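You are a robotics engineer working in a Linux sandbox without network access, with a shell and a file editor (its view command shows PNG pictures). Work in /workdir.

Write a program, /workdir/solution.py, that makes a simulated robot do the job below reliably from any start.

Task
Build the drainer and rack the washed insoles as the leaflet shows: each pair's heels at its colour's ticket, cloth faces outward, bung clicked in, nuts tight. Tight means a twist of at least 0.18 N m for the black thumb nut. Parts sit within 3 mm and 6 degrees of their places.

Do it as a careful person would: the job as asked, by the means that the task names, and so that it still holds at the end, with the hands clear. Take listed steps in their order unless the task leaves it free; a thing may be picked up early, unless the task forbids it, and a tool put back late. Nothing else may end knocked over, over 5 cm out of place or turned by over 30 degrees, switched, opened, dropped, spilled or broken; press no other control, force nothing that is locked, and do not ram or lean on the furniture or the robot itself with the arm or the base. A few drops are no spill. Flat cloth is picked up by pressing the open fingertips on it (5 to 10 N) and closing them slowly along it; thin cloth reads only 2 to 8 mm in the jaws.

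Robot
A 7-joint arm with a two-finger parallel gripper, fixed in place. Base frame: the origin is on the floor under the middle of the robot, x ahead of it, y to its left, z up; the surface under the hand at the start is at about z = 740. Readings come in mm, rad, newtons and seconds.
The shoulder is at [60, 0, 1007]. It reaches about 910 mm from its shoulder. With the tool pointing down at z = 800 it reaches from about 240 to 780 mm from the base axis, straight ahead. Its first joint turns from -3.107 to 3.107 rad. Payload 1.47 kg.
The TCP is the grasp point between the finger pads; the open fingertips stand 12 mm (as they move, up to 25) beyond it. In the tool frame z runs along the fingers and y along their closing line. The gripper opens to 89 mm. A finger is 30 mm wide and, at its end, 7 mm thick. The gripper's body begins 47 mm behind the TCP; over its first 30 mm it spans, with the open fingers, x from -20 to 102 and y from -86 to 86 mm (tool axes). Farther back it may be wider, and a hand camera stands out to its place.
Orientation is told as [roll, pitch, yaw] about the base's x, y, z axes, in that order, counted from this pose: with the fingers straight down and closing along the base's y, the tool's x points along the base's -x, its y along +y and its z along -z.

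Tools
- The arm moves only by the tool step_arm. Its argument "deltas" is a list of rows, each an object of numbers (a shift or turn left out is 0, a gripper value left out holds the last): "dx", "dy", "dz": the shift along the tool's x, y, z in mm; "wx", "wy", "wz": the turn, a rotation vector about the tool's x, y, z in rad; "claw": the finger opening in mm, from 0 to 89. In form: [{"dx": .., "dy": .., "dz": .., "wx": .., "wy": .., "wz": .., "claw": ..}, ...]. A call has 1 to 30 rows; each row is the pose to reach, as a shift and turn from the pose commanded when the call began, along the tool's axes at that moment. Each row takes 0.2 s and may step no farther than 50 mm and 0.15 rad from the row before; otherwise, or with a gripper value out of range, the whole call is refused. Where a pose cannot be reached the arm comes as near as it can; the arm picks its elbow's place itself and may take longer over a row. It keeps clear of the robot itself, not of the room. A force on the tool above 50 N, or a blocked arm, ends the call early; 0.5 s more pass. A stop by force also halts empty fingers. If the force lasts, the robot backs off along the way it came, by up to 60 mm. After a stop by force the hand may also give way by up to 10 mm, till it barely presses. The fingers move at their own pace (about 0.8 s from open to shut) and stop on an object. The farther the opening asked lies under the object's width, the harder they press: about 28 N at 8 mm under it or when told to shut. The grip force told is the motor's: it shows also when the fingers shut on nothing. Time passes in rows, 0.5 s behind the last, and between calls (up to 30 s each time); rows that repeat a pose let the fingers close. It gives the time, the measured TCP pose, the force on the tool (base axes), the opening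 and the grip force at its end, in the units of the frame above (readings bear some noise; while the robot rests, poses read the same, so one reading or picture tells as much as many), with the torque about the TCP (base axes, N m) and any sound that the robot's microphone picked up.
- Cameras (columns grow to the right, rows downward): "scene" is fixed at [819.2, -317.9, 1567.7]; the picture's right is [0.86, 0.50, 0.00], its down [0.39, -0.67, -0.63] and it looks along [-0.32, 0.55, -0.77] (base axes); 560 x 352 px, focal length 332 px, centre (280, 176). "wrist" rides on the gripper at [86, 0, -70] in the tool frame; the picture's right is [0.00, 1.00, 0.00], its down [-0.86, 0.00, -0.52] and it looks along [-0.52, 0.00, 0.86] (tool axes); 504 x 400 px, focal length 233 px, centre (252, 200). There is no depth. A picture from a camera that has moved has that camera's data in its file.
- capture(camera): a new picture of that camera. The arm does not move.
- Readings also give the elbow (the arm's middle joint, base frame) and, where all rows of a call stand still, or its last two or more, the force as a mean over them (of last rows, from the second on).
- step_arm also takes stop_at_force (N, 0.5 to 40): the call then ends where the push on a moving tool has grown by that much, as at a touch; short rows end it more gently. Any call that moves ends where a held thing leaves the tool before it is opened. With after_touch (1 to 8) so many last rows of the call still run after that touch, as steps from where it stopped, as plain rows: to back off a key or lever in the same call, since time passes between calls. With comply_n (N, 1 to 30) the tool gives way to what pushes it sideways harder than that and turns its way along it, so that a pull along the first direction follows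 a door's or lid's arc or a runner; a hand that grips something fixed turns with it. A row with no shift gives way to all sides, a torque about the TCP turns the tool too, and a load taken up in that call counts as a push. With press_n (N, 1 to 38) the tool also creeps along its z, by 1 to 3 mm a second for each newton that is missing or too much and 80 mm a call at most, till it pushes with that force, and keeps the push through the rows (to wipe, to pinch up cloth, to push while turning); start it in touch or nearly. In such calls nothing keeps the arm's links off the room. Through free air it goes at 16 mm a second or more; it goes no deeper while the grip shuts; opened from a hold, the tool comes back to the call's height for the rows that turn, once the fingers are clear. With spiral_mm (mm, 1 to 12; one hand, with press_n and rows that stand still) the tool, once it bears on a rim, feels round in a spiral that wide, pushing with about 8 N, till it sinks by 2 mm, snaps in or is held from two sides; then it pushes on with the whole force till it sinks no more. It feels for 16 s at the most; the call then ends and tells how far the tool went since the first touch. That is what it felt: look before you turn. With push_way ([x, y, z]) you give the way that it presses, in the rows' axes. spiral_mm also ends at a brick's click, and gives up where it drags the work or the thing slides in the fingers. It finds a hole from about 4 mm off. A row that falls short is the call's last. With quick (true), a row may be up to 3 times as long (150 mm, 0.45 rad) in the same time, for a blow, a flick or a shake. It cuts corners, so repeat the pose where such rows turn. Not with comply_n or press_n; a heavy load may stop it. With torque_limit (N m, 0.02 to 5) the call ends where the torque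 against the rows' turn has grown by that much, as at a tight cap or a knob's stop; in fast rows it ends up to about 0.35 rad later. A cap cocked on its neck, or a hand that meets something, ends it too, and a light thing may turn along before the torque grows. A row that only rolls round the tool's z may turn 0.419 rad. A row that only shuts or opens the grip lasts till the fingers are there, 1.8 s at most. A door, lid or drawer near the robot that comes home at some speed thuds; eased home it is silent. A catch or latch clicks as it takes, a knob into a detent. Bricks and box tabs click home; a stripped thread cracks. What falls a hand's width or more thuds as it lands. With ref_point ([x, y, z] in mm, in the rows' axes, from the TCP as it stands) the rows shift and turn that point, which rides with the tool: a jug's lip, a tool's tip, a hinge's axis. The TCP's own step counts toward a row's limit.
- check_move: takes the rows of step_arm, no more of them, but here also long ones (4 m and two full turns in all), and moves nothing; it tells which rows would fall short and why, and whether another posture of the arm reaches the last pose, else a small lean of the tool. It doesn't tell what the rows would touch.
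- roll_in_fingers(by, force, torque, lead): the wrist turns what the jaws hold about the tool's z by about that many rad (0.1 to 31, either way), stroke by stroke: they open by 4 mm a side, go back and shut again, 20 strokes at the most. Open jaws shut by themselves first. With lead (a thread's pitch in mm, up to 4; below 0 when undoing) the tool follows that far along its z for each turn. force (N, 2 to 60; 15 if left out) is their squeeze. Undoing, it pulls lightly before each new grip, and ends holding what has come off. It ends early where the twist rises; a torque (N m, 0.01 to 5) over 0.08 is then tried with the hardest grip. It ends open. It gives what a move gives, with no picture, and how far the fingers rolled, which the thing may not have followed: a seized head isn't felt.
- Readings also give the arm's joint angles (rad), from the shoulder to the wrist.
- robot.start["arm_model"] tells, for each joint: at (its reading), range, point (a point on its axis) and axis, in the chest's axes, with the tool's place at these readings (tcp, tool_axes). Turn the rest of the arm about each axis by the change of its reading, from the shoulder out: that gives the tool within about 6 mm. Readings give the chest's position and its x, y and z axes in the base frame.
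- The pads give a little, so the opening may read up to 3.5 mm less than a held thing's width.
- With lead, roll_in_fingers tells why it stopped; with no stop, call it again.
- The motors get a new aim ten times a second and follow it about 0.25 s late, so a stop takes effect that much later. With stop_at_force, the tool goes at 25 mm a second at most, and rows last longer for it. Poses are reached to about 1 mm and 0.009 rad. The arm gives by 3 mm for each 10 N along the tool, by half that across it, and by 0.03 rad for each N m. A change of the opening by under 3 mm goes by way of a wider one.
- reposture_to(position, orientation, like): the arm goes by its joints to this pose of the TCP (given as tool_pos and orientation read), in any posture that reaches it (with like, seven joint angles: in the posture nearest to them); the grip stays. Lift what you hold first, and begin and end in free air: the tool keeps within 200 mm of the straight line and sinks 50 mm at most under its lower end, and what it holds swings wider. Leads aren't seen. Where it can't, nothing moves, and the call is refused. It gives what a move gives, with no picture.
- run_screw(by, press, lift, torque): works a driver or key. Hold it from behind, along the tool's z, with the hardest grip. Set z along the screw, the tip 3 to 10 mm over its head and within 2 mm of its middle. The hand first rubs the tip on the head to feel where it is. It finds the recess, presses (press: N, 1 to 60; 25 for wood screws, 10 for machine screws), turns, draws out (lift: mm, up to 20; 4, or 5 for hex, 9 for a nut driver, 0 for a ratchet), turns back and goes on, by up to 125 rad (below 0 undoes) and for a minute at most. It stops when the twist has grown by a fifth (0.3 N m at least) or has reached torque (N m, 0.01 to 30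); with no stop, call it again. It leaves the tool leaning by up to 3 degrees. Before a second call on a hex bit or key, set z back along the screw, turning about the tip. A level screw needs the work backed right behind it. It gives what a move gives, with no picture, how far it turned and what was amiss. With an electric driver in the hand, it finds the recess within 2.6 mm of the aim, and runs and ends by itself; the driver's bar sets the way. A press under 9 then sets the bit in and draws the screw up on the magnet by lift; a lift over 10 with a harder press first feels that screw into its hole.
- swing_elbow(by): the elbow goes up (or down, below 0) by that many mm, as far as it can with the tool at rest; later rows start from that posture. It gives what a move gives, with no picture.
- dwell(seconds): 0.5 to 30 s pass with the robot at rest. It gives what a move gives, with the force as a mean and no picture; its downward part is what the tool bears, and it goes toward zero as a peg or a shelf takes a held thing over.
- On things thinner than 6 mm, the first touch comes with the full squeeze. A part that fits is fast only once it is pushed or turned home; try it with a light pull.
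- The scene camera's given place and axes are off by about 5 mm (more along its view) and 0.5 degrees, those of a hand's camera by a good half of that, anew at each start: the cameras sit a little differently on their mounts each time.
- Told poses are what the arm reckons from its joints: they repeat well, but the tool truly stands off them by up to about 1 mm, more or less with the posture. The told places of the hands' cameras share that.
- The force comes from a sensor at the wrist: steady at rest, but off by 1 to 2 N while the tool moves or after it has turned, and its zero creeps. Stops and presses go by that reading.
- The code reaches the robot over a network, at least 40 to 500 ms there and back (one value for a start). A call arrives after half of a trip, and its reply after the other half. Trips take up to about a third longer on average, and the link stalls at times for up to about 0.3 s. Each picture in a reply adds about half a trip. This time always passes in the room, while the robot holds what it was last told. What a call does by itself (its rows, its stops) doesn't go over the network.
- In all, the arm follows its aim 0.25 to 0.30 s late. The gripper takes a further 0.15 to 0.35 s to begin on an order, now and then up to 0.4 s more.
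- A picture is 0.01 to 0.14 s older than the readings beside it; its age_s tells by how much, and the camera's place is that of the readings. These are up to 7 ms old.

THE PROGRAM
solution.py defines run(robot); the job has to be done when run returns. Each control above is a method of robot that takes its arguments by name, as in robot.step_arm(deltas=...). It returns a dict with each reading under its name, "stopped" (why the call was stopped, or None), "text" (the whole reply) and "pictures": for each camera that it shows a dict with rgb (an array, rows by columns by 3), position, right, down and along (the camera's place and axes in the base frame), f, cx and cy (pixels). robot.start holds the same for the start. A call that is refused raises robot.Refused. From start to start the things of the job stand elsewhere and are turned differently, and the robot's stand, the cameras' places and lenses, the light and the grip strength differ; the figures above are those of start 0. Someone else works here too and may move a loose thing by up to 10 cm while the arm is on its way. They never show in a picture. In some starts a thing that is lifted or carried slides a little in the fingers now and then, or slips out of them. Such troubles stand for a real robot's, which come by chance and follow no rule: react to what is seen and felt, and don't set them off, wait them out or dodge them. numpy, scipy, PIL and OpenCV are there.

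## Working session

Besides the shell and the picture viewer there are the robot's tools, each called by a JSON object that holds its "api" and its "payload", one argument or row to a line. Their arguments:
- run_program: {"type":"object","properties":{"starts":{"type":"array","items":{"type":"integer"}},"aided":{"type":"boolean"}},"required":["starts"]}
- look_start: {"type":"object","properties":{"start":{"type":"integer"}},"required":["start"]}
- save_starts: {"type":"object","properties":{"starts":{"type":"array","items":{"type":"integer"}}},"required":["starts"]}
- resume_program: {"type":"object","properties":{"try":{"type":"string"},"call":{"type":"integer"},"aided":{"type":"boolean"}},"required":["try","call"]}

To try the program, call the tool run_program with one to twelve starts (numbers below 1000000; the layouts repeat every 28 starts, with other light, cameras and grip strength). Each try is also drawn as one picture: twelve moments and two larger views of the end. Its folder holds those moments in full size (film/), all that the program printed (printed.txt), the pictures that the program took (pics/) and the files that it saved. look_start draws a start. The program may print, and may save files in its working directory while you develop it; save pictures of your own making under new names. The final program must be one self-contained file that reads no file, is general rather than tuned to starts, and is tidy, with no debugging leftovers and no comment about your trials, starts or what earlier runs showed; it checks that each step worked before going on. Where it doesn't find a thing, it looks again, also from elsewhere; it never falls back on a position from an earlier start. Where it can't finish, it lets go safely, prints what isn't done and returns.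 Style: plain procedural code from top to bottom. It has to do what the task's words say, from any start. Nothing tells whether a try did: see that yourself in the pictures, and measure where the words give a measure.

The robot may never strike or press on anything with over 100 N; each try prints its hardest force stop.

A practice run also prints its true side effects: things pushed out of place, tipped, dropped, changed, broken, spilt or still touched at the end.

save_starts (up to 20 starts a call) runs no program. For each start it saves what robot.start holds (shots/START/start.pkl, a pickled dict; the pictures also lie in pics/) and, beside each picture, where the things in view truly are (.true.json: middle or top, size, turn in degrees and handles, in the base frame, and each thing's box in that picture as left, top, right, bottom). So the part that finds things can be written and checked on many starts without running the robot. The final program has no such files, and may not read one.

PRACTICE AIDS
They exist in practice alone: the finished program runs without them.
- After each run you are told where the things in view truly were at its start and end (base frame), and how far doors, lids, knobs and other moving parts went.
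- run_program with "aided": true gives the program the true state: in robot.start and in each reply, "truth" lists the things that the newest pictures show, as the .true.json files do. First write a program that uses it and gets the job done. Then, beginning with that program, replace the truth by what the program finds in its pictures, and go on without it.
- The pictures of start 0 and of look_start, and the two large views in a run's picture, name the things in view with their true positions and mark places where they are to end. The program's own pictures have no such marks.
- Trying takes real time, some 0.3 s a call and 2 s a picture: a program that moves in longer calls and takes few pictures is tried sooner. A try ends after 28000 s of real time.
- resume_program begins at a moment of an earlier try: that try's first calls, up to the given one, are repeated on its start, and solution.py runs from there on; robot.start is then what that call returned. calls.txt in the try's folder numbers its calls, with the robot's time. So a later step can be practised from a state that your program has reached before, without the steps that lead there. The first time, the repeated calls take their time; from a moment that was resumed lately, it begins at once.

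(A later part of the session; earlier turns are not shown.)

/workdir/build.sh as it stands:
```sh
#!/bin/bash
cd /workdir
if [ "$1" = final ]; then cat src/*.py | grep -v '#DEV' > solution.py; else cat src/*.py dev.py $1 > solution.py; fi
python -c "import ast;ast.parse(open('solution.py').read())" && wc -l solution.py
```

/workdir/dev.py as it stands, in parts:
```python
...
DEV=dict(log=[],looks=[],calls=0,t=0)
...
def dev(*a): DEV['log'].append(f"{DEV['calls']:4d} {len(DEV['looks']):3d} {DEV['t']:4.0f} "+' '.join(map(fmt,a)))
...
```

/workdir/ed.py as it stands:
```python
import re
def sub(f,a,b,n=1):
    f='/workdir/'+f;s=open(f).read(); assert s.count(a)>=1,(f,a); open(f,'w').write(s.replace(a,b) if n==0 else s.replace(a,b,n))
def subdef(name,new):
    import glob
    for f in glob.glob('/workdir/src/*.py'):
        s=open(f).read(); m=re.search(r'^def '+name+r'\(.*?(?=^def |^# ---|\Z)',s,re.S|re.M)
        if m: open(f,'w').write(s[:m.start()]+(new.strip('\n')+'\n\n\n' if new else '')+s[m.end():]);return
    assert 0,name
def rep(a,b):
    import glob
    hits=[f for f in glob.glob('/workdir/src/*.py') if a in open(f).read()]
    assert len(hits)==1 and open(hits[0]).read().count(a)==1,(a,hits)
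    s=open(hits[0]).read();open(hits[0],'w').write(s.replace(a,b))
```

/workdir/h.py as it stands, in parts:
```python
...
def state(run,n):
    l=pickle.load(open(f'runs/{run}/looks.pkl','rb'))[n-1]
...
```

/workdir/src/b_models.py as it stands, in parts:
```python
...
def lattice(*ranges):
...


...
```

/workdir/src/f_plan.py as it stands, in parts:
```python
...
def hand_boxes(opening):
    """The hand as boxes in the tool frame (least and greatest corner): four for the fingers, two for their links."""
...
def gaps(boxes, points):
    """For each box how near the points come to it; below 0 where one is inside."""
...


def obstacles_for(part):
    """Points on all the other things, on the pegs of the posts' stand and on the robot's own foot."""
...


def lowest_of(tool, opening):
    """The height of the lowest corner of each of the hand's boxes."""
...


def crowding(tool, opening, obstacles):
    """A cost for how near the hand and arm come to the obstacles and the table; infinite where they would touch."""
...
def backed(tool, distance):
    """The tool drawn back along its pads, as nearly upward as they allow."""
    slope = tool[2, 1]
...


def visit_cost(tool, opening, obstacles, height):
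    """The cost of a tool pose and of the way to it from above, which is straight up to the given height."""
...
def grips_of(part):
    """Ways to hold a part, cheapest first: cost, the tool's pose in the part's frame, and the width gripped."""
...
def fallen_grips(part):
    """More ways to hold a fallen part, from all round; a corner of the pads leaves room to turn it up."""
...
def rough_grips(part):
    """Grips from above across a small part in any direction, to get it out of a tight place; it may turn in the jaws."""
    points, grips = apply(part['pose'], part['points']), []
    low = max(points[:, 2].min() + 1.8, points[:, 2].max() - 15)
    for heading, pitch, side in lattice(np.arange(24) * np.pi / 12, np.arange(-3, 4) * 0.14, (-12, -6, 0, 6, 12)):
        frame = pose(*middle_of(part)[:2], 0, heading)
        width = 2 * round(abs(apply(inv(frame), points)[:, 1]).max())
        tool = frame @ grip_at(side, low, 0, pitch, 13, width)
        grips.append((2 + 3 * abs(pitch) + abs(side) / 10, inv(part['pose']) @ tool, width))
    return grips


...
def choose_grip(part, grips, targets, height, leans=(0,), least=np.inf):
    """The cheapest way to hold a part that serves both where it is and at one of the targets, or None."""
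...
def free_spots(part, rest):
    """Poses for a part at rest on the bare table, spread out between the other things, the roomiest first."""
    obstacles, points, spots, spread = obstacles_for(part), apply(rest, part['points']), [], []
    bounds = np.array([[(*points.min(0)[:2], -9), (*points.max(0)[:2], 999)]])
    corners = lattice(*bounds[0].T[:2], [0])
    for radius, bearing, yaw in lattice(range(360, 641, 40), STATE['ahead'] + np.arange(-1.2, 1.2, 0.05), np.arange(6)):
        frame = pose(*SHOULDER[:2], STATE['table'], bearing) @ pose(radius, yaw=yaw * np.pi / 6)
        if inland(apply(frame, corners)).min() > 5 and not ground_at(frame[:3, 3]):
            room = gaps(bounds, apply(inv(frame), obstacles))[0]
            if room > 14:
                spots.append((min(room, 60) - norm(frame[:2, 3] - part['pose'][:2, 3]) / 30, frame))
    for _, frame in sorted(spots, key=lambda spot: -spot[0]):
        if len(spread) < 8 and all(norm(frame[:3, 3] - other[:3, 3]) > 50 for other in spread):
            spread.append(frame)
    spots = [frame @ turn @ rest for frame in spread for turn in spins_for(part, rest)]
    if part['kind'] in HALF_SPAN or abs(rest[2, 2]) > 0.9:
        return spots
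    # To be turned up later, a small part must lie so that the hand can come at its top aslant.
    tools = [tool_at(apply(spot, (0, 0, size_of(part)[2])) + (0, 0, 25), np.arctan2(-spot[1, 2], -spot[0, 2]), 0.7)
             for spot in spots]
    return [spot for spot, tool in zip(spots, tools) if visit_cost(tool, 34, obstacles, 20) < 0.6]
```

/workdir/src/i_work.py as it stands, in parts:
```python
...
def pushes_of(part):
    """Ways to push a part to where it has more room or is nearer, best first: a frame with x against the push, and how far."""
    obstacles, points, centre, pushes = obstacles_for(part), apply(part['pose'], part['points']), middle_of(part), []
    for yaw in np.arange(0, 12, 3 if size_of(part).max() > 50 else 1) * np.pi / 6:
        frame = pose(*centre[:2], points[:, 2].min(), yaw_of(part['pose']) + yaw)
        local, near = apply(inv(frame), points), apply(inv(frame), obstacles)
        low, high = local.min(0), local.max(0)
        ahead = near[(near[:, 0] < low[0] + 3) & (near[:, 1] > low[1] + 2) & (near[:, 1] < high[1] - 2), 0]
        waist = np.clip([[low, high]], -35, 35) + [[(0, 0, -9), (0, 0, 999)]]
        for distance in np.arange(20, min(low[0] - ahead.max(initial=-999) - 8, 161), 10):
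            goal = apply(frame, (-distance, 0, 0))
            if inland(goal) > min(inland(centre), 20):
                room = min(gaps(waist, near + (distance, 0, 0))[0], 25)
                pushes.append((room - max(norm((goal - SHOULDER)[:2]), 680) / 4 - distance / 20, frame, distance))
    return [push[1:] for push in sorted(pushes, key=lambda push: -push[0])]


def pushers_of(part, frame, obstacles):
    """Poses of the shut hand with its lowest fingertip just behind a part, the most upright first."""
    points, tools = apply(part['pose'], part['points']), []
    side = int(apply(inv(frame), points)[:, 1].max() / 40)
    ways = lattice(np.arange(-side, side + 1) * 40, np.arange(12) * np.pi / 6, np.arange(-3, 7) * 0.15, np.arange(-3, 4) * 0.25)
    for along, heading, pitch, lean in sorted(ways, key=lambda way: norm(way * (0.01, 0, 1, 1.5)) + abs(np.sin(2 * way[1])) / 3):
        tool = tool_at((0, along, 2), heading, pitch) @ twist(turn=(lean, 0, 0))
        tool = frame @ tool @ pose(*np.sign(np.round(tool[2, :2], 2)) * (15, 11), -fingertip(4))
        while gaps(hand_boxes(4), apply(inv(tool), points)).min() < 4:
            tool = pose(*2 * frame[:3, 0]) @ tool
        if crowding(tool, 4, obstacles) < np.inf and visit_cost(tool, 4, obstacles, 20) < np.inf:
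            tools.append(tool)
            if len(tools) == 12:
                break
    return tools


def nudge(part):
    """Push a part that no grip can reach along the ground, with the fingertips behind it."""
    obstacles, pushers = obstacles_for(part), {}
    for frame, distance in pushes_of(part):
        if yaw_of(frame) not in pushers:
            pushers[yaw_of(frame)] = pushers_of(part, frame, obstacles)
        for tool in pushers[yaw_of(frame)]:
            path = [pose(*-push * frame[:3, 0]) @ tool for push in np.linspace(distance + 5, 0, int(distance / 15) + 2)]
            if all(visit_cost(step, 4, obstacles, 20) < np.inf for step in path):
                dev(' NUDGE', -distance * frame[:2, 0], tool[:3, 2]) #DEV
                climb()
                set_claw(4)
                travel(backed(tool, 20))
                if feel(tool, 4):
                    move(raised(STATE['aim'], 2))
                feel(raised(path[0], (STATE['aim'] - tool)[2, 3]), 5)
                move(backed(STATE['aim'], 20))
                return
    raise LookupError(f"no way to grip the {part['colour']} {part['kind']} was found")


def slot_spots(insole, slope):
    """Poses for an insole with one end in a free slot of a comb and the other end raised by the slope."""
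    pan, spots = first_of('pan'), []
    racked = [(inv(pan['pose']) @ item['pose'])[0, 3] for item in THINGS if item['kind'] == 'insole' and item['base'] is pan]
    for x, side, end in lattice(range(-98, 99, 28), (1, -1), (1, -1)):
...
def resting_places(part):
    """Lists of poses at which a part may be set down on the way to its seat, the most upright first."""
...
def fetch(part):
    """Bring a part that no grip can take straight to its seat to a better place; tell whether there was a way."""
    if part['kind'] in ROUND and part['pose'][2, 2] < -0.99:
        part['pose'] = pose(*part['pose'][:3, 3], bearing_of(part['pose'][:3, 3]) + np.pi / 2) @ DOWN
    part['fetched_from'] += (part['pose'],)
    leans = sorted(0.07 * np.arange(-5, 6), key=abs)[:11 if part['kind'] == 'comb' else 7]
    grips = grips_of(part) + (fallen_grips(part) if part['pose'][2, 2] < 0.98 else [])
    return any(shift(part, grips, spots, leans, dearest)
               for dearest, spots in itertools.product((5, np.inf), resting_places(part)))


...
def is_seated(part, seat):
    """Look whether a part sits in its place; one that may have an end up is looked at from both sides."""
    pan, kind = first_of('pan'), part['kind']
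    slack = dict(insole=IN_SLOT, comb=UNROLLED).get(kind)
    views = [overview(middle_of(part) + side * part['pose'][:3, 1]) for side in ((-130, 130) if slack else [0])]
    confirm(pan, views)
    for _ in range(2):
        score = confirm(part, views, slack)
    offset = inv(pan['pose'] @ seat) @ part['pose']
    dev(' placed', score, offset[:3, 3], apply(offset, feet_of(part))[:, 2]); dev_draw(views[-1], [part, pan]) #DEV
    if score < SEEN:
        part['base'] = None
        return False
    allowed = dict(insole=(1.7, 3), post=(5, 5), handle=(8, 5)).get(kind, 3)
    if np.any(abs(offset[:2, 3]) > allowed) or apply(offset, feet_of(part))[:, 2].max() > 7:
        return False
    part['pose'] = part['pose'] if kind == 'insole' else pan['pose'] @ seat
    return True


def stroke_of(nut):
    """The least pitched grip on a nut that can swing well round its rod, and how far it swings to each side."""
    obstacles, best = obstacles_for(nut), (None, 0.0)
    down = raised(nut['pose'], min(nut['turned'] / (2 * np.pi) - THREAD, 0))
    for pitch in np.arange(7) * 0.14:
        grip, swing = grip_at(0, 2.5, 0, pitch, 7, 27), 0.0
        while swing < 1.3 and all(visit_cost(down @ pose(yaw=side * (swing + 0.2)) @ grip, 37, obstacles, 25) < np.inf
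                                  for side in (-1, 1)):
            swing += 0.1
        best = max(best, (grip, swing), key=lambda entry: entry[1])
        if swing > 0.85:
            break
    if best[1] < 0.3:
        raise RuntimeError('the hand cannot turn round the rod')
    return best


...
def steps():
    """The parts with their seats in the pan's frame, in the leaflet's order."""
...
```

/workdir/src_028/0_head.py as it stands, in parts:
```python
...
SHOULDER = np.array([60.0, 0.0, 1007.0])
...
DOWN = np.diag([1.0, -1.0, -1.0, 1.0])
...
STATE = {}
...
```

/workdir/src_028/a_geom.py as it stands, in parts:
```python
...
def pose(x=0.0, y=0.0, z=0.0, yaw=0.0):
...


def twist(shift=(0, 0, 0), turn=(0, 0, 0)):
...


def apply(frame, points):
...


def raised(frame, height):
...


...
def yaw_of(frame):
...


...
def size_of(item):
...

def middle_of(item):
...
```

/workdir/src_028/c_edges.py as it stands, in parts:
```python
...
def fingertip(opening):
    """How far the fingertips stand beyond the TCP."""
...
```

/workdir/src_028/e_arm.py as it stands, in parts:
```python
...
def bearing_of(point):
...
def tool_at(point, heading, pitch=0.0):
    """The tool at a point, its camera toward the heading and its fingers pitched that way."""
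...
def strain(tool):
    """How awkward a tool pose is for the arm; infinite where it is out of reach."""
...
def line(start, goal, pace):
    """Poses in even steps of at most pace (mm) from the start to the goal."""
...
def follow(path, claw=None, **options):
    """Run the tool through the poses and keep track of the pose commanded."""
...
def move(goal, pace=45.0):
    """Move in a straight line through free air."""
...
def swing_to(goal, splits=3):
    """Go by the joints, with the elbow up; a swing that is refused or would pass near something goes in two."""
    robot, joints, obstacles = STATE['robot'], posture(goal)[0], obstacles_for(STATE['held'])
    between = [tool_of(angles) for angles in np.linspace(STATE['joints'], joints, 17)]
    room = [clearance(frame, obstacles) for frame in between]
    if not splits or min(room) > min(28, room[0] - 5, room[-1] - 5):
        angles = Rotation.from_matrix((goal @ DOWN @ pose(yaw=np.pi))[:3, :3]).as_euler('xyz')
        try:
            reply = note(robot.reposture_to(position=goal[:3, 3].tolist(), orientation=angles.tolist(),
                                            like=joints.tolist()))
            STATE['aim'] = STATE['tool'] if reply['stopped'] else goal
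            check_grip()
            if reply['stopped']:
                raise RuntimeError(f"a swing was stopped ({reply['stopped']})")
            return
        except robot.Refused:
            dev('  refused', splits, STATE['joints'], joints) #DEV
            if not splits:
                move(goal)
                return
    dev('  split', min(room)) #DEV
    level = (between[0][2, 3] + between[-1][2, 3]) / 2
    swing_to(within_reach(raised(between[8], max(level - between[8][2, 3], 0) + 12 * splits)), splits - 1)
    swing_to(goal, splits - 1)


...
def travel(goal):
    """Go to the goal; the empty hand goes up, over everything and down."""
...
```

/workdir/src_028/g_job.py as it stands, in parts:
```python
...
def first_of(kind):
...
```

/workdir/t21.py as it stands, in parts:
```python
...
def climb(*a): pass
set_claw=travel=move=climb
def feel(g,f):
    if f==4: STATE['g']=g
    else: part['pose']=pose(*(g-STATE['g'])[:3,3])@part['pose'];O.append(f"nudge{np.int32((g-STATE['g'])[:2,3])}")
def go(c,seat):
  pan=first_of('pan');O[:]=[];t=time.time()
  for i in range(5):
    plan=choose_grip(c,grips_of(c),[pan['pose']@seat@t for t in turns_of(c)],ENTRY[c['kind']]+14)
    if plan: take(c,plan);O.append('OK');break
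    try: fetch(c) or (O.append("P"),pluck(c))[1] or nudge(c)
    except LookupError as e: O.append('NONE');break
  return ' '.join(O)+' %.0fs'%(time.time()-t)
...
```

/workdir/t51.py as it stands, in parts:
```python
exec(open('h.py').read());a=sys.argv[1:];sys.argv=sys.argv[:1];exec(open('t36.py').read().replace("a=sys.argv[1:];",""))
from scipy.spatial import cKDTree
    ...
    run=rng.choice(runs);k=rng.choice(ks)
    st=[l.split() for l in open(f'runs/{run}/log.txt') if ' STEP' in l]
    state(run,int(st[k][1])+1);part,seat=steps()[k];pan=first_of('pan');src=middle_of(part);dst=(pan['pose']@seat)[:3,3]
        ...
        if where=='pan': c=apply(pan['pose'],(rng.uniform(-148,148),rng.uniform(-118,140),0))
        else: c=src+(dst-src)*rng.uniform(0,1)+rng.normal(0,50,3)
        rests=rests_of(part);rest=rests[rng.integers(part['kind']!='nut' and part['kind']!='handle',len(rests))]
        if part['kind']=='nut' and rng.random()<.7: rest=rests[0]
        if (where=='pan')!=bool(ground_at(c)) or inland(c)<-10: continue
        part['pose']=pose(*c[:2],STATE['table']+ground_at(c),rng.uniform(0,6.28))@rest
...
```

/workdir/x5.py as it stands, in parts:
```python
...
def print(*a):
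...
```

```bash
cd /workdir && export OMP_NUM_THREADS=1 && pkill -f t51.py; python - <<'E'
from ed import *
rep("+ (0, 0, 25), np.arctan2","+ (0, 0, 31), np.arctan2")
s=open('t21.py').read().replace("if f==4: STATE['g']=g","if f==4: STATE['g']=STATE['aim']=g").replace("range(5)","range(7)");open('t21.py','w').write(s)
E
(timeout 450 python t51.py '[0,15,16,18,19]' table 1 30 > v/o1.txt 2>&1 &) ; timeout 200 python t51.py '[3,4,5,6]' table 0 30 > v/o2.txt 2>&1; timeout 300 python t51.py '[0,3,4,5,6]' pan 0 24 > v/o3.txt 2>&1; cat v/o1.txt v/o2.txt v/o3.txt | sed 's/take([^)]*)/T/g'
```

```text
0 31 16 post [199  19] 90 T down(1.0,0) T OK 16s
1 9 0 bung [339 -19] 108 T down(-0.3,0) T down(0.6,0) T OK 11s
2 32 15 post [421 107] 90 T down(0.0,0) T down(1.0,0) T OK 23s
3 32 15 post [448 130] 90 T down(0.0,0) T down(1.0,0) T OK 22s
4 35 16 post [261  85] 90 T down(1.0,0) T OK 19s
5 20 18 nut [285  -1] 90 T OK 0s
6 21 19 nut [ 57 182] 0 T OK 1s
7 9 15 post [202  16] 90 T down(1.0,0) T OK 7s
8 9 16 post [183  39] 90 T down(1.0,0) T OK 13s
9 18 0 bung [ 61 341] 50 T OK 0s
10 33 0 bung [ 336 -110] 180 T down(-0.3,0) T down(0.6,0) T OK 9s
11 35 19 nut [313 156] 0 T OK 1s
12 18 0 bung [-22 219] 108 P NONE 20s
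13 9 0 bung [455 -34] 108 T down(0.6,0) T OK 6s
14 27 18 nut [274 -13] 90 T down(0.0,0) T OK 3s
15 18 16 post [ 74 181] 90 P nudge[ 20 -14] T down(1.0,0) T OK 33s
16 35 0 bung [ 378 -106] 180 T down(-1.0,0) T down(-0.3,0) T down(0.6,0) T OK 25s
17 21 15 post [-95 232] 90 T down(0.0,0) T down(1.0,0) T OK 14s
18 143 16 post [220   5] 90 T down(1.0,0) T OK 17s
19 20 0 bung [174  16] 180 P T down(-1.0,0) T down(-1.0,0) T down(-1.0,0) T down(-1.0,0) T down(-1.0,0) T down(-1.0,0) T down(-1.0,0) 41s
20 33 0 bung [164 -36] 180 P NONE 30s
21 21 19 nut [ 85 271] 0 T OK 1s
22 20 19 nut [431  84] 0 T OK 1s
23 32 19 nut [500 159] 0 T OK 1s
24 21 19 nut [167  29] 90 P T down(0.0,0) T OK 17s
25 35 19 nut [291  52] 0 T OK 1s
26 32 18 nut [272 -83] 0 T OK 1s
27 21 15 post [-89 215] 90 T down(1.0,0) T OK 16s
28 143 19 nut [342 -44] 0 T OK 1s
29 35 19 nut [359 -98] 0 T OK 0s
0 35 5 ticket [199 -87] 90 T down(1.0,0) T OK 5s
1 33 3 ticket [   3 -186] 90 T down(0.0,0) T down(1.0,0) T OK 7s
2 143 5 ticket [251 -44] 90 T down(0.0,0) T down(1.0,0) T OK 7s
3 20 3 ticket [ 196 -114] 90 T down(0.0,0) T down(1.0,0) T OK 6s
4 35 4 ticket [213 -45] 90 T down(0.0,0) T down(1.0,0) T OK 10s
5 35 3 ticket [209 -33] 90 T down(0.0,0) T down(1.0,0) T OK 10s
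6 35 4 ticket [ 178 -120] 90 T down(0.0,0) T down(1.0,0) T OK 11s
7 9 3 ticket [238 -84] 90 T down(1.0,0) T OK 5s
8 27 5 ticket [334 -71] 90 T down(1.0,0) T OK 4s
9 27 4 ticket [201 -20] 90 T down(0.0,0) T down(1.0,0) T OK 8s
10 32 4 ticket [ 170 -137] 90 T down(0.0,0) T down(1.0,0) T OK 9s
11 20 3 ticket [221 -90] 90 T down(0.0,0) T down(1.0,0) T OK 7s
12 27 5 ticket [205 -52] 90 T down(0.0,0) T down(1.0,0) T OK 7s
13 31 3 ticket [285 -28] 90 T down(0.0,0) T down(1.0,0) T OK 9s
14 27 4 ticket [ 163 -150] 90 T down(0.0,0) T down(1.0,0) T OK 7s
15 27 6 ticket [205 -76] 90 T down(0.0,0) T down(1.0,0) T OK 7s
16 34 4 ticket [124 196] 90 T down(0.0,0) T down(1.0,0) T OK 11s
17 35 3 ticket [283 -84] 90 T down(0.0,0) T down(1.0,0) T OK 9s
18 18 4 ticket [ 96 228] 90 T down(1.0,0) T OK 3s
19 35 3 ticket [193 -77] 90 T down(0.0,0) T down(1.0,0) T OK 8s
20 34 6 ticket [112 194] 90 T down(1.0,0) T OK 6s
21 21 3 ticket [ 32 235] 90 T down(1.0,0) T OK 4s
22 9 5 ticket [263 -87] 90 T down(0.0,0) T down(1.0,0) T OK 9s
23 9 6 ticket [ 175 -110] 90 T down(0.0,0) T down(1.0,0) T OK 8s
24 9 3 ticket [ 402 -149] 90 T down(1.0,0) T OK 4s
25 21 3 ticket [100 249] 90 T down(0.0,0) T down(1.0,0) T OK 8s
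26 27 5 ticket [196 -80] 90 T down(1.0,0) T OK 3s
0 35 5 ticket [ 92 117] 90 T down(0.0,0) T down(1.0,0) T OK 14s
1 9 5 ticket [-56   7] 90 T down(0.0,0) T down(1.0,0) T OK 6s
2 143 6 ticket [-77 108] 90 P T down(0.0,0) T down(1.0,0) T OK 9s
3 33 3 ticket [-103   -1] 90 P NONE 22s
4 33 3 ticket [-39 -90] 90 T down(0.0,0) T down(1.0,0) T OK 7s
5 34 6 ticket [95  5] 90 P nudge[-22 -10] P NONE 43s
6 35 6 ticket [-16 122] 90 T down(0.0,0) T down(1.0,0) T OK 10s
7 34 5 ticket [-76 111] 90 T down(0.0,0) T down(1.0,0) T OK 8s
8 18 0 bung [-62  33] 180 T down(-1.0,0) T down(-1.0,0) T down(-1.0,0) T down(-1.0,0) T down(-1.0,0) P nudge[21 12] P nudge[21 12] 34s
9 32 0 bung [-62 -11] 108 T down(0.6,0) T OK 5s
10 35 5 ticket [ 27 100] 90 T down(1.0,0) T OK 5s
11 35 4 ticket [-25  96] 90 T down(0.0,0) T down(1.0,0) T OK 10s
12 18 3 ticket [ 107 -102] 90 T down(0.0,0) T down(1.0,0) T OK 7s
13 27 4 ticket [112  13] 90 P NONE 18s
14 32 6 ticket [121  26] 90 P NONE 17s
15 34 0 bung [ 51 -67] 50 T OK 1s
16 9 5 ticket [-31 107] 90 T down(1.0,0) T OK 3s
17 32 6 ticket [ 78 118] 90 T down(0.0,0) T down(1.0,0) T OK 7s
18 32 0 bung [-127  106] 180 T down(-1.0,0) T down(-1.0,0) T down(-1.0,0) T down(-1.0,0) T down(-1.0,0) T down(-1.0,0) T down(-0.3,0) 41s
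19 32 0 bung [ 51 -35] 50 T OK 1s
20 143 4 ticket [ 2 85] 90 P T down(0.0,0) T down(1.0,0) T OK 8s
```

```bash
cd /workdir && export OMP_NUM_THREADS=1 && pkill -f t51.py; python - <<'E'
from ed import *
rep('''    for yaw in np.arange(0, 12, 3 if size_of(part).max() > 50 else 1) * np.pi / 6:
        frame = pose(*centre[:2], points[:, 2].min(), yaw_of(part['pose']) + yaw)
''','''    guide, count = (part, 4) if size_of(part).max() > 50 else (first_of('pan'), 12)
    for yaw in yaw_of(guide['pose']) + np.arange(count) * 2 * np.pi / count:
        frame = pose(*centre[:2], points[:, 2].min(), yaw)
''')
subdef('pushers_of','''def pushers_of(part, frame, obstacles):
    """Poses of the shut hand with its lowest fingertip just behind a part, the most upright first."""
    points, tools = apply(part['pose'], part['points']), []
    ways = lattice(np.linspace(-0.9, 0.9, 5), np.arange(8) * np.pi / 4, np.arange(-4, 7) * 0.15, np.arange(-2, 3) * 0.3)
    costs = norm(ways * (0.6, 0, 1, 1.5), axis=1) + abs(np.sin(2 * ways[:, 1])) / 3
    for along, heading, pitch, lean in ways[np.argsort(costs)]:
        tool = tool_at((0, along * apply(inv(frame), points)[:, 1].max(), 2), heading, pitch) @ twist(turn=(lean, 0, 0))
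        tool = frame @ tool @ pose(*-np.sign(np.round(tool[2, :2], 2)) * (15, 11), -fingertip(4))
        while gaps(hand_boxes(4), apply(inv(tool), points)).min() < 4:
            tool = pose(*2 * frame[:3, 0]) @ tool
        if crowding(tool, 4, obstacles) < np.inf and visit_cost(tool, 4, obstacles, 20) < np.inf:
            tools.append(tool)
            if len(tools) == 12:
                break
    return tools
''')
rep('''    obstacles, pushers = obstacles_for(part), {}
''','''    obstacles, pushers = obstacles_for(part), {}
    obstacles = obstacles[norm(obstacles - middle_of(part), axis=1) < 400]
''')
rep("frame = pose(*middle_of(part)[:2], 0, heading)","frame = pose(*middle_of(part)[:2], 0, yaw_of(first_of('pan')['pose']) + heading)")
s=open('t51.py').read().replace("        else: c=src","        elif where=='rod': c=apply(pan['pose'],(rng.uniform(80,148)*rng.choice((-1,1)),rng.uniform(-45,45),0))\n        else: c=src").replace("(where=='pan')!=","(where!='table')!=");open('t51.py','w').write(s)
E
(timeout 300 python t51.py '[0]' table 1 30 > v/o1.txt 2>&1 &) ; timeout 300 python t51.py '[3,4,5,6]' rod 0 24 > v/o3.txt 2>&1; cat v/o1.txt v/o3.txt | sed 's/take([^)]*)/T/g'
```

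```text
0 31 0 bung [199 -71] 50 T OK 1s
1 143 0 bung [234 -78] 50 P T down(0.6,0) T OK 16s
2 21 0 bung [-21 501] 108 T down(0.6,0) T OK 6s
3 143 0 bung [196   8] 108 P T down(-0.3,0) T down(0.6,0) T OK 18s
4 21 0 bung [ 35 330] 50 T OK 0s
5 34 0 bung [ 38 192] 108 T down(0.6,0) T OK 9s
6 143 0 bung [168 -74] 180 P T down(-1.0,0) T down(-1.0,0) T down(-1.0,0) T down(-1.0,0) T down(-1.0,0) T down(-1.0,0) T down(-1.0,0) 43s
7 20 0 bung [339  66] 50 T OK 0s
8 33 0 bung [ 293 -113] 108 T down(0.6,0) T OK 5s
9 9 0 bung [186 117] 50 T OK 1s
10 21 0 bung [ 77 292] 108 T down(0.6,0) T OK 7s
11 34 0 bung [ 33 167] 108 T down(0.6,0) T OK 7s
12 32 0 bung [235 -70] 50 T OK 1s
13 34 0 bung [109 321] 108 T down(0.6,0) T OK 10s
14 32 0 bung [172 -78] 50 P T down(0.6,0) T OK 18s
15 33 0 bung [ 349 -129] 180 T down(-0.3,0) T down(0.6,0) T OK 10s
16 27 0 bung [453 -31] 180 T down(-1.0,0) T down(-1.0,0) P nudge[18 17] P nudge[-18 -17] P nudge[18 17] P nudge[-18 -17] P nudge[18 17] 109s
17 21 0 bung [-22 369] 180 T down(-1.0,0) T down(-1.0,0) T down(-1.0,0) T down(-0.3,0) T down(0.6,0) T OK 30s
0 35 5 ticket [116  28] 90 P NONE 34s
1 9 4 ticket [82 20] 90 P nudge[  7 -23] P NONE 117s
2 143 6 ticket [-88  15] 90 P NONE 54s
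```

```bash
cd /workdir && export OMP_NUM_THREADS=1 && pkill -f t51.py; python - <<'E'
from ed import *
rep("pose(*-np.sign(np.round","pose(*np.sign(np.round")
E
cat > t52.py <<'E'
exec(open('h.py').read());a=[];exec(open('t36.py').read().replace("a=sys.argv[1:];",""))
run,k='028_start143',6
st=[l.split() for l in open(f'runs/{run}/log.txt') if ' STEP' in l]
state(run,int(st[k][1])+1);part,seat=steps()[k];pan=first_of('pan');obs=obstacles_for(part)
for x,y in ((-115,0),(-125,5),(115,0),(125,12)):
  for pitch in (-.15,-.3,-.45,-.6):
    t=pan['pose']@tool_at((x,y,10),0 if x<0 else np.pi,pitch);t=t@pose(np.sign(t[2,0])*15,0,-fingertip(4))
    print(x,y,pitch,gaps(hand_boxes(4),apply(inv(t),obs)).round(),(lowest_of(t,4)-STATE['table']).min().round(),'%.1f %.1f %.1f'%(strain(t),crowding(t,4,obs),visit_cost(t,4,obs,20)))
E
python t52.py
```

```text
-115 0 -0.15 [ -2.  -2.  -2.  -2.  -2.  -2. -19.   0.  38.  49.] 10.0 0.1 inf inf
-115 0 -0.3 [ -2.  -2.  -0.  -0.   1.   1.  -7. -11.  31.  37.] 10.0 0.1 inf inf
-115 0 -0.45 [-2. -2.  3.  3.  8.  8.  4. -1. 20. 29.] 10.0 0.1 inf inf
-115 0 -0.6 [-1. -1.  8.  8.  9.  9.  2. 14.  3. 17.] 10.0 0.1 inf inf
-125 5 -0.15 [ -2.  -4.   3.  -7.   3.  -7. -28.  10.  34.  44.] 10.0 0.1 inf inf
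-125 5 -0.3 [  0.  -4.   3.  -6.   3.  -6. -14. -11.  26.  32.] 10.0 0.1 inf inf
-125 5 -0.45 [  3.  -4.   3.  -4.   4.  -1.  -4. -10.  20.  24.] 10.0 0.1 inf inf
-125 5 -0.6 [ 3. -4.  4. -0.  4.  7.  3.  5.  3. 11.] 10.0 0.1 inf inf
115 0 -0.15 [ -2.  -2.  -2.  -2.  -2.  -2. -19.   0.  38.  49.] 10.0 0.1 inf inf
115 0 -0.3 [ -2.  -2.  -0.  -0.   1.   1.  -7. -11.  31.  37.] 10.0 0.1 inf inf
115 0 -0.45 [-2. -2.  3.  3.  8.  8.  4. -1. 20. 29.] 10.0 0.1 inf inf
115 0 -0.6 [-1. -1.  8.  8.  9.  9.  2. 14.  3. 17.] 10.0 0.1 inf inf
125 12 -0.15 [ -3.  -3.  -7.  10. -13.  -2. -28.  10.  29.  44.] 10.0 0.1 inf inf
125 12 -0.3 [ -3.  -1.  -7.  10.  -9.  -3. -14. -11.  20.  28.] 10.0 0.1 inf inf
125 12 -0.45 [ -3.   3.  -4.  10.  -1.  -3.  -4. -10.  17.  17.] 10.0 0.1 inf inf
125 12 -0.6 [-3.  7. -0. 10.  7. -3.  3.  5.  3. 11.] 10.0 0.1 inf inf
```

```bash
cd /workdir && ls runs | sed 's/_start.*//' | uniq -c | tail -14 | tr '\n' ' '; echo; for f in runs/01[6-9]*/log.txt runs/02*/log.txt; do awk -v f=$f '/ STEP /{if(s)print substr(f,6,13),k,s,"ok"; k=$6;s=0;d=0} /DROP/{d=1} /slipped out/{if(!d)s++} /FAILED|STOPPED|CRASH/{if(s)print substr(f,6,13),k,s,"FAIL",$5,$6,$7,$8,$9,$10; s=0} END{if(s)print substr(f,6,13),k,s,"end"}' $f; done | sort -k2,2 -s; cat runs/01[6-9]*/log.txt runs/02*/log.txt | grep -c ' STEP '
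```

```text
     12 015       9 016      10 017       1 018      12 019       8 020      12 021       1 022       6 023       6 024       6 025       6 026       8 027      12 028 
016_start0/lo bung 1 end
017_start9/lo comb 1 end
020_start104/ comb 1 ok
021_start18/l comb 2 end
021_start29/l comb 1 ok
024_start135/ comb 1 ok
026_start139/ comb 1 ok
027_start149/ comb 1 ok
028_start26/l comb 1 ok
028_start31/l comb 1 ok
028_start9/lo comb 1 ok
016_start3/lo handle 1 end
019_start26/l handle 1 end
028_start31/l handle 2 ok
019_start27/l insole 1 ok
021_start27/l insole 1 end
026_start141/ insole 1 ok
028_start18/l insole 1 ok
019_start27/l nut 1 end
021_start29/l nut 1 ok
021_start9/lo nut 1 end
026_start138/ nut 1 ok
019_start21/l post 1 end
026_start141/ post 2 ok
028_start21/l post 1 ok
028_start31/l post 1 ok
028_start35/l post 1 ok
019_start18/l ticket 1 end
019_start23/l ticket 1 ok
019_start25/l ticket 1 end
021_start25/l ticket 1 ok
023_start136/ ticket 1 ok
025_start136/ ticket 1 ok
026_start138/ ticket 1 ok
027_start151/ ticket 1 ok
028_start26/l ticket 1 FAIL no way to grip the purple
1777
```

```bash
cd /workdir && export OMP_NUM_THREADS=1 && cat > t52.py <<'E'
exec(open('h.py').read());a=[];exec(open('t36.py').read().replace("a=sys.argv[1:];",""))
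for run in ('028_start27','028_start143','028_start21'):
  k=0
  st=[l.split() for l in open(f'runs/{run}/log.txt') if ' STEP' in l]
  state(run,int(st[k][1])+1);part,seat=steps()[k];pan=first_of('pan');part['base']=None
  R=resting_places(part);print([len(r) for r in R])
  for s in R[3][::16]:
    o=[]
    for yaw in (0,.8,1.57):
        part['pose']=pose(*s[:3,3],bearing_of(s[:3,3])+yaw)@DOWN;DEV['log'].clear()
        g=grips_of(part)+fallen_grips(part)
        choose_grip(part,g,R[2],25);o.append(DEV['log'][-1].split()[4])
    print(int(norm((s[:3,3]-SHOULDER)[:2])),o)
E
timeout 500 python t52.py
```

```text
[16, 3, 1, 16]
600 ['2.19', 'inf', 'inf']
[64, 18, 15, 64]
399 ['2.60', 'inf', 'inf']
640 ['1.65', '2.18', 'inf']
560 ['inf', '1.88', 'inf']
600 ['inf', 'inf', 'inf']
[64, 19, 16, 64]
479 ['1.56', '1.33', '1.79']
640 ['1.39', '2.09', '2.28']
640 ['1.39', 'inf', 'inf']
639 ['1.69', '1.77', '2.46']
```

```bash
cd /workdir && export OMP_NUM_THREADS=1 && python - <<'E'
from ed import *
rep('''        part['pose'] = pose(*part['pose'][:3, 3], bearing_of(part['pose'][:3, 3]) + np.pi / 2) @ DOWN
''','''        # Upside down, it may be tipped to any side; another is tried each time.
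        place = part['pose'][:3, 3]
        part['pose'] = pose(*place, bearing_of(place) + 0.8 * len(part['fetched_from'])) @ DOWN
''')
rep('''        angles = Rotation.from_matrix((goal @ DOWN @ pose(yaw=np.pi))[:3, :3]).as_euler('xyz')
''','''        turn = goal @ DOWN @ pose(yaw=np.pi)
        angles = np.arctan2((turn[2, 1], -turn[2, 0], turn[1, 0]), (turn[2, 2], norm(turn[2, 1:3]), turn[0, 0]))
''')
E
python - <<'E'
exec(open('/workdir/h.py').read())
for i in range(3):
    turn=twist(turn=np.random.randn(3));print(Rotation.from_matrix(turn[:3,:3]).as_euler('xyz'),np.arctan2((turn[2, 1], -turn[2, 0], turn[1, 0]), (turn[2, 2], norm(turn[2, 1:3]), turn[0, 0])))
E
grep -l -i gimbal runs/*/printed.txt; grep -B3 -A3 -i gimbal runs/028*/printed.txt | cut -c1-200 | head -20
```

```text
[ 0.84 -0.84 -0.2 ] [ 0.84 -0.84 -0.2 ]
[ 0.62 -0.55 -1.48] [ 0.62 -0.55 -1.48]
[-1.45 -1.47  1.06] [-1.45 -1.47  1.06]
runs/027_start145/printed.txt
runs/027_start146/printed.txt
runs/028_start31/printed.txt
runs/028_start31/printed.txt-Trouble with the white comb: it slipped out of the fingers.
runs/028_start31/printed.txt:solution.py:1014: UserWarning: Gimbal lock detected. Setting third angle to zero since it is not possible to uniquely determine all angles.
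runs/028_start31/printed.txt-  swing_to(path[0])
runs/028_start31/printed.txt-Trouble with the orange insole: the pan is not where it was.
runs/028_start31/printed.txt-Trouble with the black post: it slipped out of the fingers.
```

```bash
cd /workdir && export OMP_NUM_THREADS=1 && python - <<'E'
from ed import *
rep('''        turn = goal @ DOWN @ pose(yaw=np.pi)
        angles = np.arctan2((turn[2, 1], -turn[2, 0], turn[1, 0]), (turn[2, 2], norm(turn[2, 1:3]), turn[0, 0]))
''','''        angles = Rotation.from_matrix((goal @ DOWN @ pose(yaw=np.pi))[:3, :3]).as_euler('xyz')
''')
subdef('pushers_of','''def pushers_of(part, frame, obstacles, on_top):
    """Poses of the shut hand with its lowest corner behind a part or on its front end, the most upright first."""
    points, tools = apply(inv(frame) @ part['pose'], part['points']), []
    ways = lattice(np.linspace(-0.9, 0.9, 5), np.arange(8) * np.pi / 4, np.arange(-4, 7) * 0.15, np.arange(-2, 3) * 0.3)
    costs = norm(ways * (0.6, 0, 1, 1.5), axis=1) + abs(np.sin(2 * ways[:, 1])) / 3
    for along, heading, pitch, lean in ways[np.argsort(costs)]:
        front = points[np.argmax(points @ (1, 2 * along, 9))] * (0.7, 0.7, 1)
        tool = tool_at(front if on_top else (0, along * points[:, 1].max(), 2), heading, pitch) @ twist(turn=(lean, 0, 0))
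        tool = tool @ pose(*np.sign(np.round(tool[2, :2], 2)) * (15, 9), -fingertip(4))
        while not on_top and gaps(hand_boxes(4), apply(inv(tool), points)).min() < 4:
            tool = pose(2) @ tool
        if crowding(frame @ tool, 4, obstacles) < np.inf and visit_cost(frame @ tool, 4, obstacles, 20) < np.inf:
            tools.append(frame @ tool)
            if len(tools) == 12:
                break
    return tools
''')
subdef('nudge','''def nudge(part):
    """Push a part that no grip can reach along the ground; a flat one may also be drawn along by its top."""
    obstacles, pushers, flat = obstacles_for(part), {}, np.ptp(apply(part['pose'], part['points'])[:, 2]) < 14
    obstacles = obstacles[norm(obstacles - middle_of(part), axis=1) < 400]
    for on_top, (frame, distance) in itertools.product((False, True)[:1 + flat], pushes_of(part)):
        key = on_top, yaw_of(frame)
        if key not in pushers:
            pushers[key] = pushers_of(part, frame, obstacles, on_top)
        for tool in pushers[key]:
            push = pose(*-(distance + 5) * frame[:3, 0])
            if all(visit_cost(step, 4, obstacles, 20) < np.inf for step in line(tool, push @ tool, 15)[::-1]):
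                dev(' NUDGE', on_top, push[:2, 3], tool[:3, 2]) #DEV
                climb()
                set_claw(4)
                travel(backed(tool, 20))
                touched = feel(raised(tool, -4 * on_top), 3)
                if touched and on_top:
                    follow(line(STATE['aim'], push @ STATE['aim'], 5)[:30], press_n=4, push_way=(-tool[2, :3]).tolist())
                else:
                    move(raised(STATE['aim'], 2 * touched))
                    feel(push @ STATE['aim'], 5)
                move(backed(STATE['aim'], 20))
                return
    raise LookupError(f"no way to grip the {part['colour']} {part['kind']} was found")
''')
s=open('t21.py').read().replace("if f==4: STATE['g']","if f==3: STATE['g']").replace("""O.append(f"nudge{np.int32((g-STATE['g'])[:2,3])}")""","""O.append(f"nudge{np.int32((g-STATE['g'])[:2,3])}"+DEV['log'][-1].split()[4])""");open('t21.py','w').write(s)
E
(timeout 560 python t51.py '[3,4,5,6]' rod 1 24 > v/o1.txt 2>&1 &) ; timeout 150 python t36.py 028_start26:80; timeout 410 python t51.py '[3,4,5,6]' rod 0 24 > v/o3.txt 2>&1; cat v/o1.txt v/o3.txt | sed 's/take([^)]*)/T/g'
```

```text
Traceback (most recent call last):
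  File "/workdir/t51.py", line 22, in <module>
    print(it,run[9:],k,part['kind'],np.int32(loc[:2]),'%.0f'%np.degrees(np.arccos(min(part['pose'][2,2],1))),go(part,seat),flush=True)
                                                                                                             ~~^^^^^^^^^^^
  File "<string>", line 15, in go
  File "/workdir/src/i_work.py", line 166, in nudge
    move(raised(STATE['aim'], 2 * touched))
                              ~~^~~~~~~~~
TypeError: unsupported operand type(s) for *: 'int' and 'NoneType'
Traceback (most recent call last):
  File "/workdir/t51.py", line 22, in <module>
    print(it,run[9:],k,part['kind'],np.int32(loc[:2]),'%.0f'%np.degrees(np.arccos(min(part['pose'][2,2],1))),go(part,seat),flush=True)
                                                                                                             ~~^^^^^^^^^^^
  File "<string>", line 15, in go
  File "/workdir/src/i_work.py", line 166, in nudge
    move(raised(STATE['aim'], 2 * touched))
                              ~~^~~~~~~~~
TypeError: unsupported operand type(s) for *: 'int' and 'NoneType'Traceback (most recent call last):
  File "/workdir/t36.py", line 14, in <module>
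    print(x,'%.0f'%np.degrees(np.arccos(min(part['pose'][2,2],1))),go(part,seat),flush=True)
                                                                   ~~^^^^^^^^^^^
  File "<string>", line 15, in go
  File "/workdir/src/i_work.py", line 166, in nudge
    move(raised(STATE['aim'], 2 * touched))
                              ~~^~~~~~~~~
TypeError: unsupported operand type(s) for *: 'int' and 'NoneType'
```

```bash
cd /workdir && export OMP_NUM_THREADS=1 && python - <<'E'
from ed import *
rep("points @ (1, 2 * along, 9)","points @ (-1, 2 * along, 9)")
s=open('t21.py').read().replace("def go(c,seat):","    return False\ndef go(c,seat):");open('t21.py','w').write(s)
E
(timeout 560 python t51.py '[3,4,5,6]' rod 1 24 > v/o1.txt 2>&1 &) ; timeout 150 python t36.py 028_start26:80; timeout 410 python t51.py '[3,4,5,6]' rod 0 24 > v/o3.txt 2>&1; cat v/o1.txt v/o3.txt | sed 's/take([^)]*)/T/g'
```

```text
028_start26:80 90 P nudge[ 39 -21]True take(w24 o34 x0 p0.0 s0.0) down(0.0,0) take(w24 o44 x0 p-0.6 s0.0) down(1.0,0) take(w6 o26 x0 p0.0 s0.0) OK 58s
0 31 5 ticket [-117   22] 90 P nudge[ 32 -31]True P T down(0.0,0) T down(1.0,0) T OK 45s
1 143 6 ticket [-89 -26] 90 P nudge[-6 24]False P nudge[33 -8]True P nudge[ 17 -17]False P T down(0.0,0) T down(1.0,0) T OK 111s
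2 27 3 ticket [99 -1] 90 P nudge[24  5]False P nudge[-43  12]True T down(0.0,0) T down(1.0,0) T OK 92s
3 34 6 ticket [82  2] 90 P nudge[24  0]False T down(0.0,0) T down(1.0,0) T OK 21s
4 27 3 ticket [80 19] 90 P nudge[  5 -24]False P nudge[ -7 -23]False P nudge[-8 34]True P nudge[-17  18]False T down(0.0,0) T down(1.0,0) T OK 145s
0 35 5 ticket [116  28] 90 P nudge[ 0 34]True P nudge[ 0 24]False T down(0.0,0) T down(1.0,0) T OK 78s
1 9 4 ticket [82 20] 90 P nudge[-18  16]False P T down(0.0,0) T down(1.0,0) T OK 42s
2 143 6 ticket [-88  15] 90 P nudge[-17 -17]True P nudge[ 17 -17]False T down(0.0,0) T down(0.0,0) T down(1.0,0) T OK 70s
3 20 5 ticket [89  2] 90 P nudge[-18  17]False T down(0.0,0) T down(1.0,0) T OK 20s
4 33 4 ticket [102  -4] 90 P nudge[-6 24]False P nudge[-17  17]False T down(0.0,0) T down(1.0,0) T OK 37s
```

```bash
cd /workdir && export OMP_NUM_THREADS=1 && pkill -f t51.py; python - <<'E'
from ed import *
rep('''                room = min(gaps(waist, near + (distance, 0, 0))[0], 25)
''','''                room = min(gaps(waist, near + (distance, 0, 0))[0], 25) + norm(tall - goal[:2], axis=1).min(initial=85) / 2
''')
rep('''    guide, count = (part, 4)''','''    tall = obstacles[obstacles[:, 2] > STATE['table'] + 120, :2]
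    guide, count = (part, 4)''')
E
cat mkres.py; python mkres.py 028_start26 74 6 && ./build.sh res.py; tail -30 runs/028_start26/calls.txt | cut -c1-100 | head -12
```

```text
"""mkres.py RUN LOOK NDONE : writes res.py that restores the state of that look and skips NDONE steps"""
import sys,pickle,base64
run,n,done=sys.argv[1],int(sys.argv[2]),int(sys.argv[3])
l=pickle.load(open(f'runs/{run}/looks.pkl','rb'))[n-1]
st=pickle.load(open('shots/0/start.pkl','rb'))
pic={k:v for k,v in st['pictures']['wrist'].items() if k!='rgb'}
open('res.py','w').write(f'''
import base64
_L,_ARM,_PIC=pickle.loads(base64.b64decode({base64.b64encode(pickle.dumps((l,st['arm_model'],pic)))!r}))
def survey():
    THINGS[:]=[dict(model(t['kind'],t['colour']),**t) for t in _L['things']]
    for t in THINGS: t['base']=None if t['base'] is None else THINGS[t['base']]
    STATE.update({{k:_L[k] for k in('mount','table','gain','in_hand','ahead','width','spread')}})
_steps=steps
def steps():
    s=_steps()
    for p,seat in s[:{done}]: p.update(pose=first_of('pan')['pose']@seat,base=first_of('pan'))
    return s[{done}:]
_run2=run
def run(robot):
    robot.start.update(robot.dwell(seconds=0.5));robot.start.update(arm_model=_ARM,pictures=dict(wrist=_PIC))
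    _run2(robot)
''')
1991 solution.py
496 759.3 s step_arm
497 760.3 s dwell
498 760.4 s capture
499 761.2 s step_arm
500 762.4 s step_arm
501 764.0 s step_arm
502 765.4 s step_arm
503 767.3 s step_arm
504 768.9 s step_arm
505 772.3 s reposture_to
506 773.4 s dwell
507 773.4 s capture
```

```bash
cd /workdir && python mkres.py 028_start26 80 6 && sed -i 's/return s\[6:\]/return s[6:7]/' res.py && ./build.sh res.py
```

```text
1991 solution.py
```

{"api": "resume_program", "payload": {
  "try": "028_start26",
  "call": 507,
  "aided": true
}}

```text
start 26: the program ran to its end; ended at 1039 s after 136 calls; force stops 0; side effects: none; picture: runs/029_start26/film.png
truly, at the start (base frame, mm): drainer pan middle [532.0, 94.0, 824.0], turned -179.0 degrees; slotted comb middle [588.0, -84.0, 764.0], turned -1.0 degrees; slotted comb middle [557.0, -122.0, 764.0], turned -2.0 degrees; washed grey insole middle [600.0, 371.0, 792.0], turned -87.0 degrees; washed grey insole middle [596.0, 455.0, 792.0], turned -87.0 degrees; grey ticket middle [366.0, -179.0, 764.0], turned -82.0 degrees; washed blue insole middle [603.0, 315.0, 791.0], turned -87.0 degrees; washed blue insole middle [593.0, 511.0, 791.0], turned -87.0 degrees; blue ticket middle [354.0, -92.0, 764.0], turned -82.0 degrees; washed orange insole middle [597.0, 427.0, 789.0], turned -87.0 degrees; washed orange insole middle [602.0, 343.0, 789.0], turned -87.0 degrees; orange ticket middle [372.0, -223.0, 764.0], turned -82.0 degrees; washed purple insole middle [594.0, 483.0, 788.0], turned -87.0 degrees; washed purple insole middle [599.0, 399.0, 788.0], turned -87.0 degrees; purple ticket middle [360.0, -136.0, 764.0], turned -82.0 degrees; carrying handle middle [586.0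, -201.0, 746.0], turned 0.0 degrees
truly, at the end (base frame, mm): drainer pan middle [532.0, 94.0, 824.0], turned -179.0 degrees; slotted comb middle [531.0, 155.0, 772.0], turned 1.0 degrees; slotted comb middle [533.0, 34.0, 772.0], turned 1.0 degrees; washed grey insole middle [600.0, 371.0, 792.0], turned -87.0 degrees; washed grey insole middle [596.0, 455.0, 792.0], turned -87.0 degrees; grey ticket middle [615.0, 227.0, 770.0], turned 1.0 degrees; washed blue insole middle [603.0, 315.0, 791.0], turned -87.0 degrees; washed blue insole middle [593.0, 511.0, 791.0], turned -87.0 degrees; blue ticket middle [557.0, 226.0, 770.0], turned 1.0 degrees; washed orange insole middle [597.0, 427.0, 789.0], turned -87.0 degrees; washed orange insole middle [602.0, 343.0, 789.0], turned -87.0 degrees; orange ticket middle [503.0, 225.0, 770.0], turned 1.0 degrees; washed purple insole middle [594.0, 483.0, 788.0], turned -87.0 degrees; washed purple insole middle [599.0, 399.0, 788.0], turned -87.0 degrees; purple ticket middle [446.0, 224.0, 770.0], turned 1.0 degrees; carrying handle middle [586.0, -201.0, 746.0], turned 0.0 degrees
Trouble with the purple ticket: it slipped out of the fingers.
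The drainer is built and the insoles are racked.
```

```bash
cd /workdir && grep -v -E 'settle|plan (inf|5) None' runs/029_start26/log.txt | cut -c1-170 | head -50
```

```text
   1   0  774 STEP purple ticket 436.0 132.9 751.1 -12.99
   4   1  777  NUDGE True [ 39.36 -21.8 ] [-0.21 -0.38 -0.9 ]
   8   1  816     > stopped in row 7: TOUCH | 
  21   4  833  trace [431.52 113.41] (0.75 0.58 1.22) [453.55 98.91 751.11]
  35   7  851  close (0.78 0.65 1.31) [453.7 98.79 751.11] [ 0. 1. -0.]
  35   7  851  plan 5.49 ([-4.97 27.1 11.28] 0.92 0)
  35   7  851  FETCH 619.2 -130.9 743.1 -146.76 0.00 [-0.36 0.19 -0.91]
  41   8  874  seen 0.80 [ 0.63 -0. 0.7 ]
  44   8  878  gripped 23.20
  45   8  879     > stopped in row 2: the held thing left the tool; the commanded pose is now the measured one | 
  45   8  879  TROUBLE it slipped out of the fingers
  56  11  892  trace [453.13 100.39] (0.76 0.60 1.25) [478.63 111.15 751.11]
  70  14  912  close (0.76 0.65 1.29) [478.57 111.27 751.11] [-0. 1. -0.]
  70  14  912  plan 2.55 ([ 0. 25.24 3.53] 1.43 0.00)
  70  14  912  FETCH 505.2 -126.5 743.1 105.37 0.00 [-0.14 -0.04 -0.99]
  76  15  931  seen 0.61 [-0.11 -0. 0.66]
  79  15  935  gripped 23.90
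  80  15  936   carry 16 [108 119 128] [ 56 112 112 72]
  83  15  944     > stopped in row 4: TOUCH | 
  83  15  944  set down -0.20
  90  16  953  plan 1.47 ([ 0. 27.54 31.65] 1.00 0.00)
  90  16  953  FETCH 515.0 -251.7 740.1 -178.95 1.00 [-0.02 0.84 -0.54]
  95  17  966  seen 0.54 [-0.76 -0. -0.32]
  98  17  970  gripped 23.90
  99  17  971   carry 21 [78 84 90] [50 73 79 79 80 80 77 56]
 102  17  983     > stopped in row 4: TOUCH | 
 102  17  983  set down 0.21
 109  18  994  plan 0.04 ([ 0. 0. 44.5] 0.00 0)
 114  19 1000  seen 0.71 [ 0.2 0.25 -0. ]
 117  19 1005  gripped 6.10
 118  19 1006   carry 23 [105 115 111 141 151] [ 64 84 84 89 124 124 124 104]
 121  20 1019  pan 0.65 531.9 95.4 740.1 -178.93
 127  20 1028     > stopped in row 3: TOUCH | 
 127  20 1028  felt 0.20 0.40 0
 127  20 1028  home 0.20
 134  21 1036  placed 0.76 [-0.71 -0.13 0. ] [0. 0.]
 134  21 1036 STEP again ticket
 136  21 1039 END cpu 106.32
```

```bash
cd /workdir && python - <<'E'
s=open('x5.py').read()
import re
s=re.sub(r"MODES=.*\nATTEMPTS=9","MODES=[dict(drop=[0,1,2,3,5],skip=[4],end=6),dict(drop=[9,13,15,18],skip=[0,3,4,5,6],end=19),dict(drop=[2,16,17,19],skip=[0,3,4,5,6,18],end=20)]\nATTEMPTS=12",s);open('x5.py','w').write(s)
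E
./build.sh x5.py
```

```text
2016 solution.py
```

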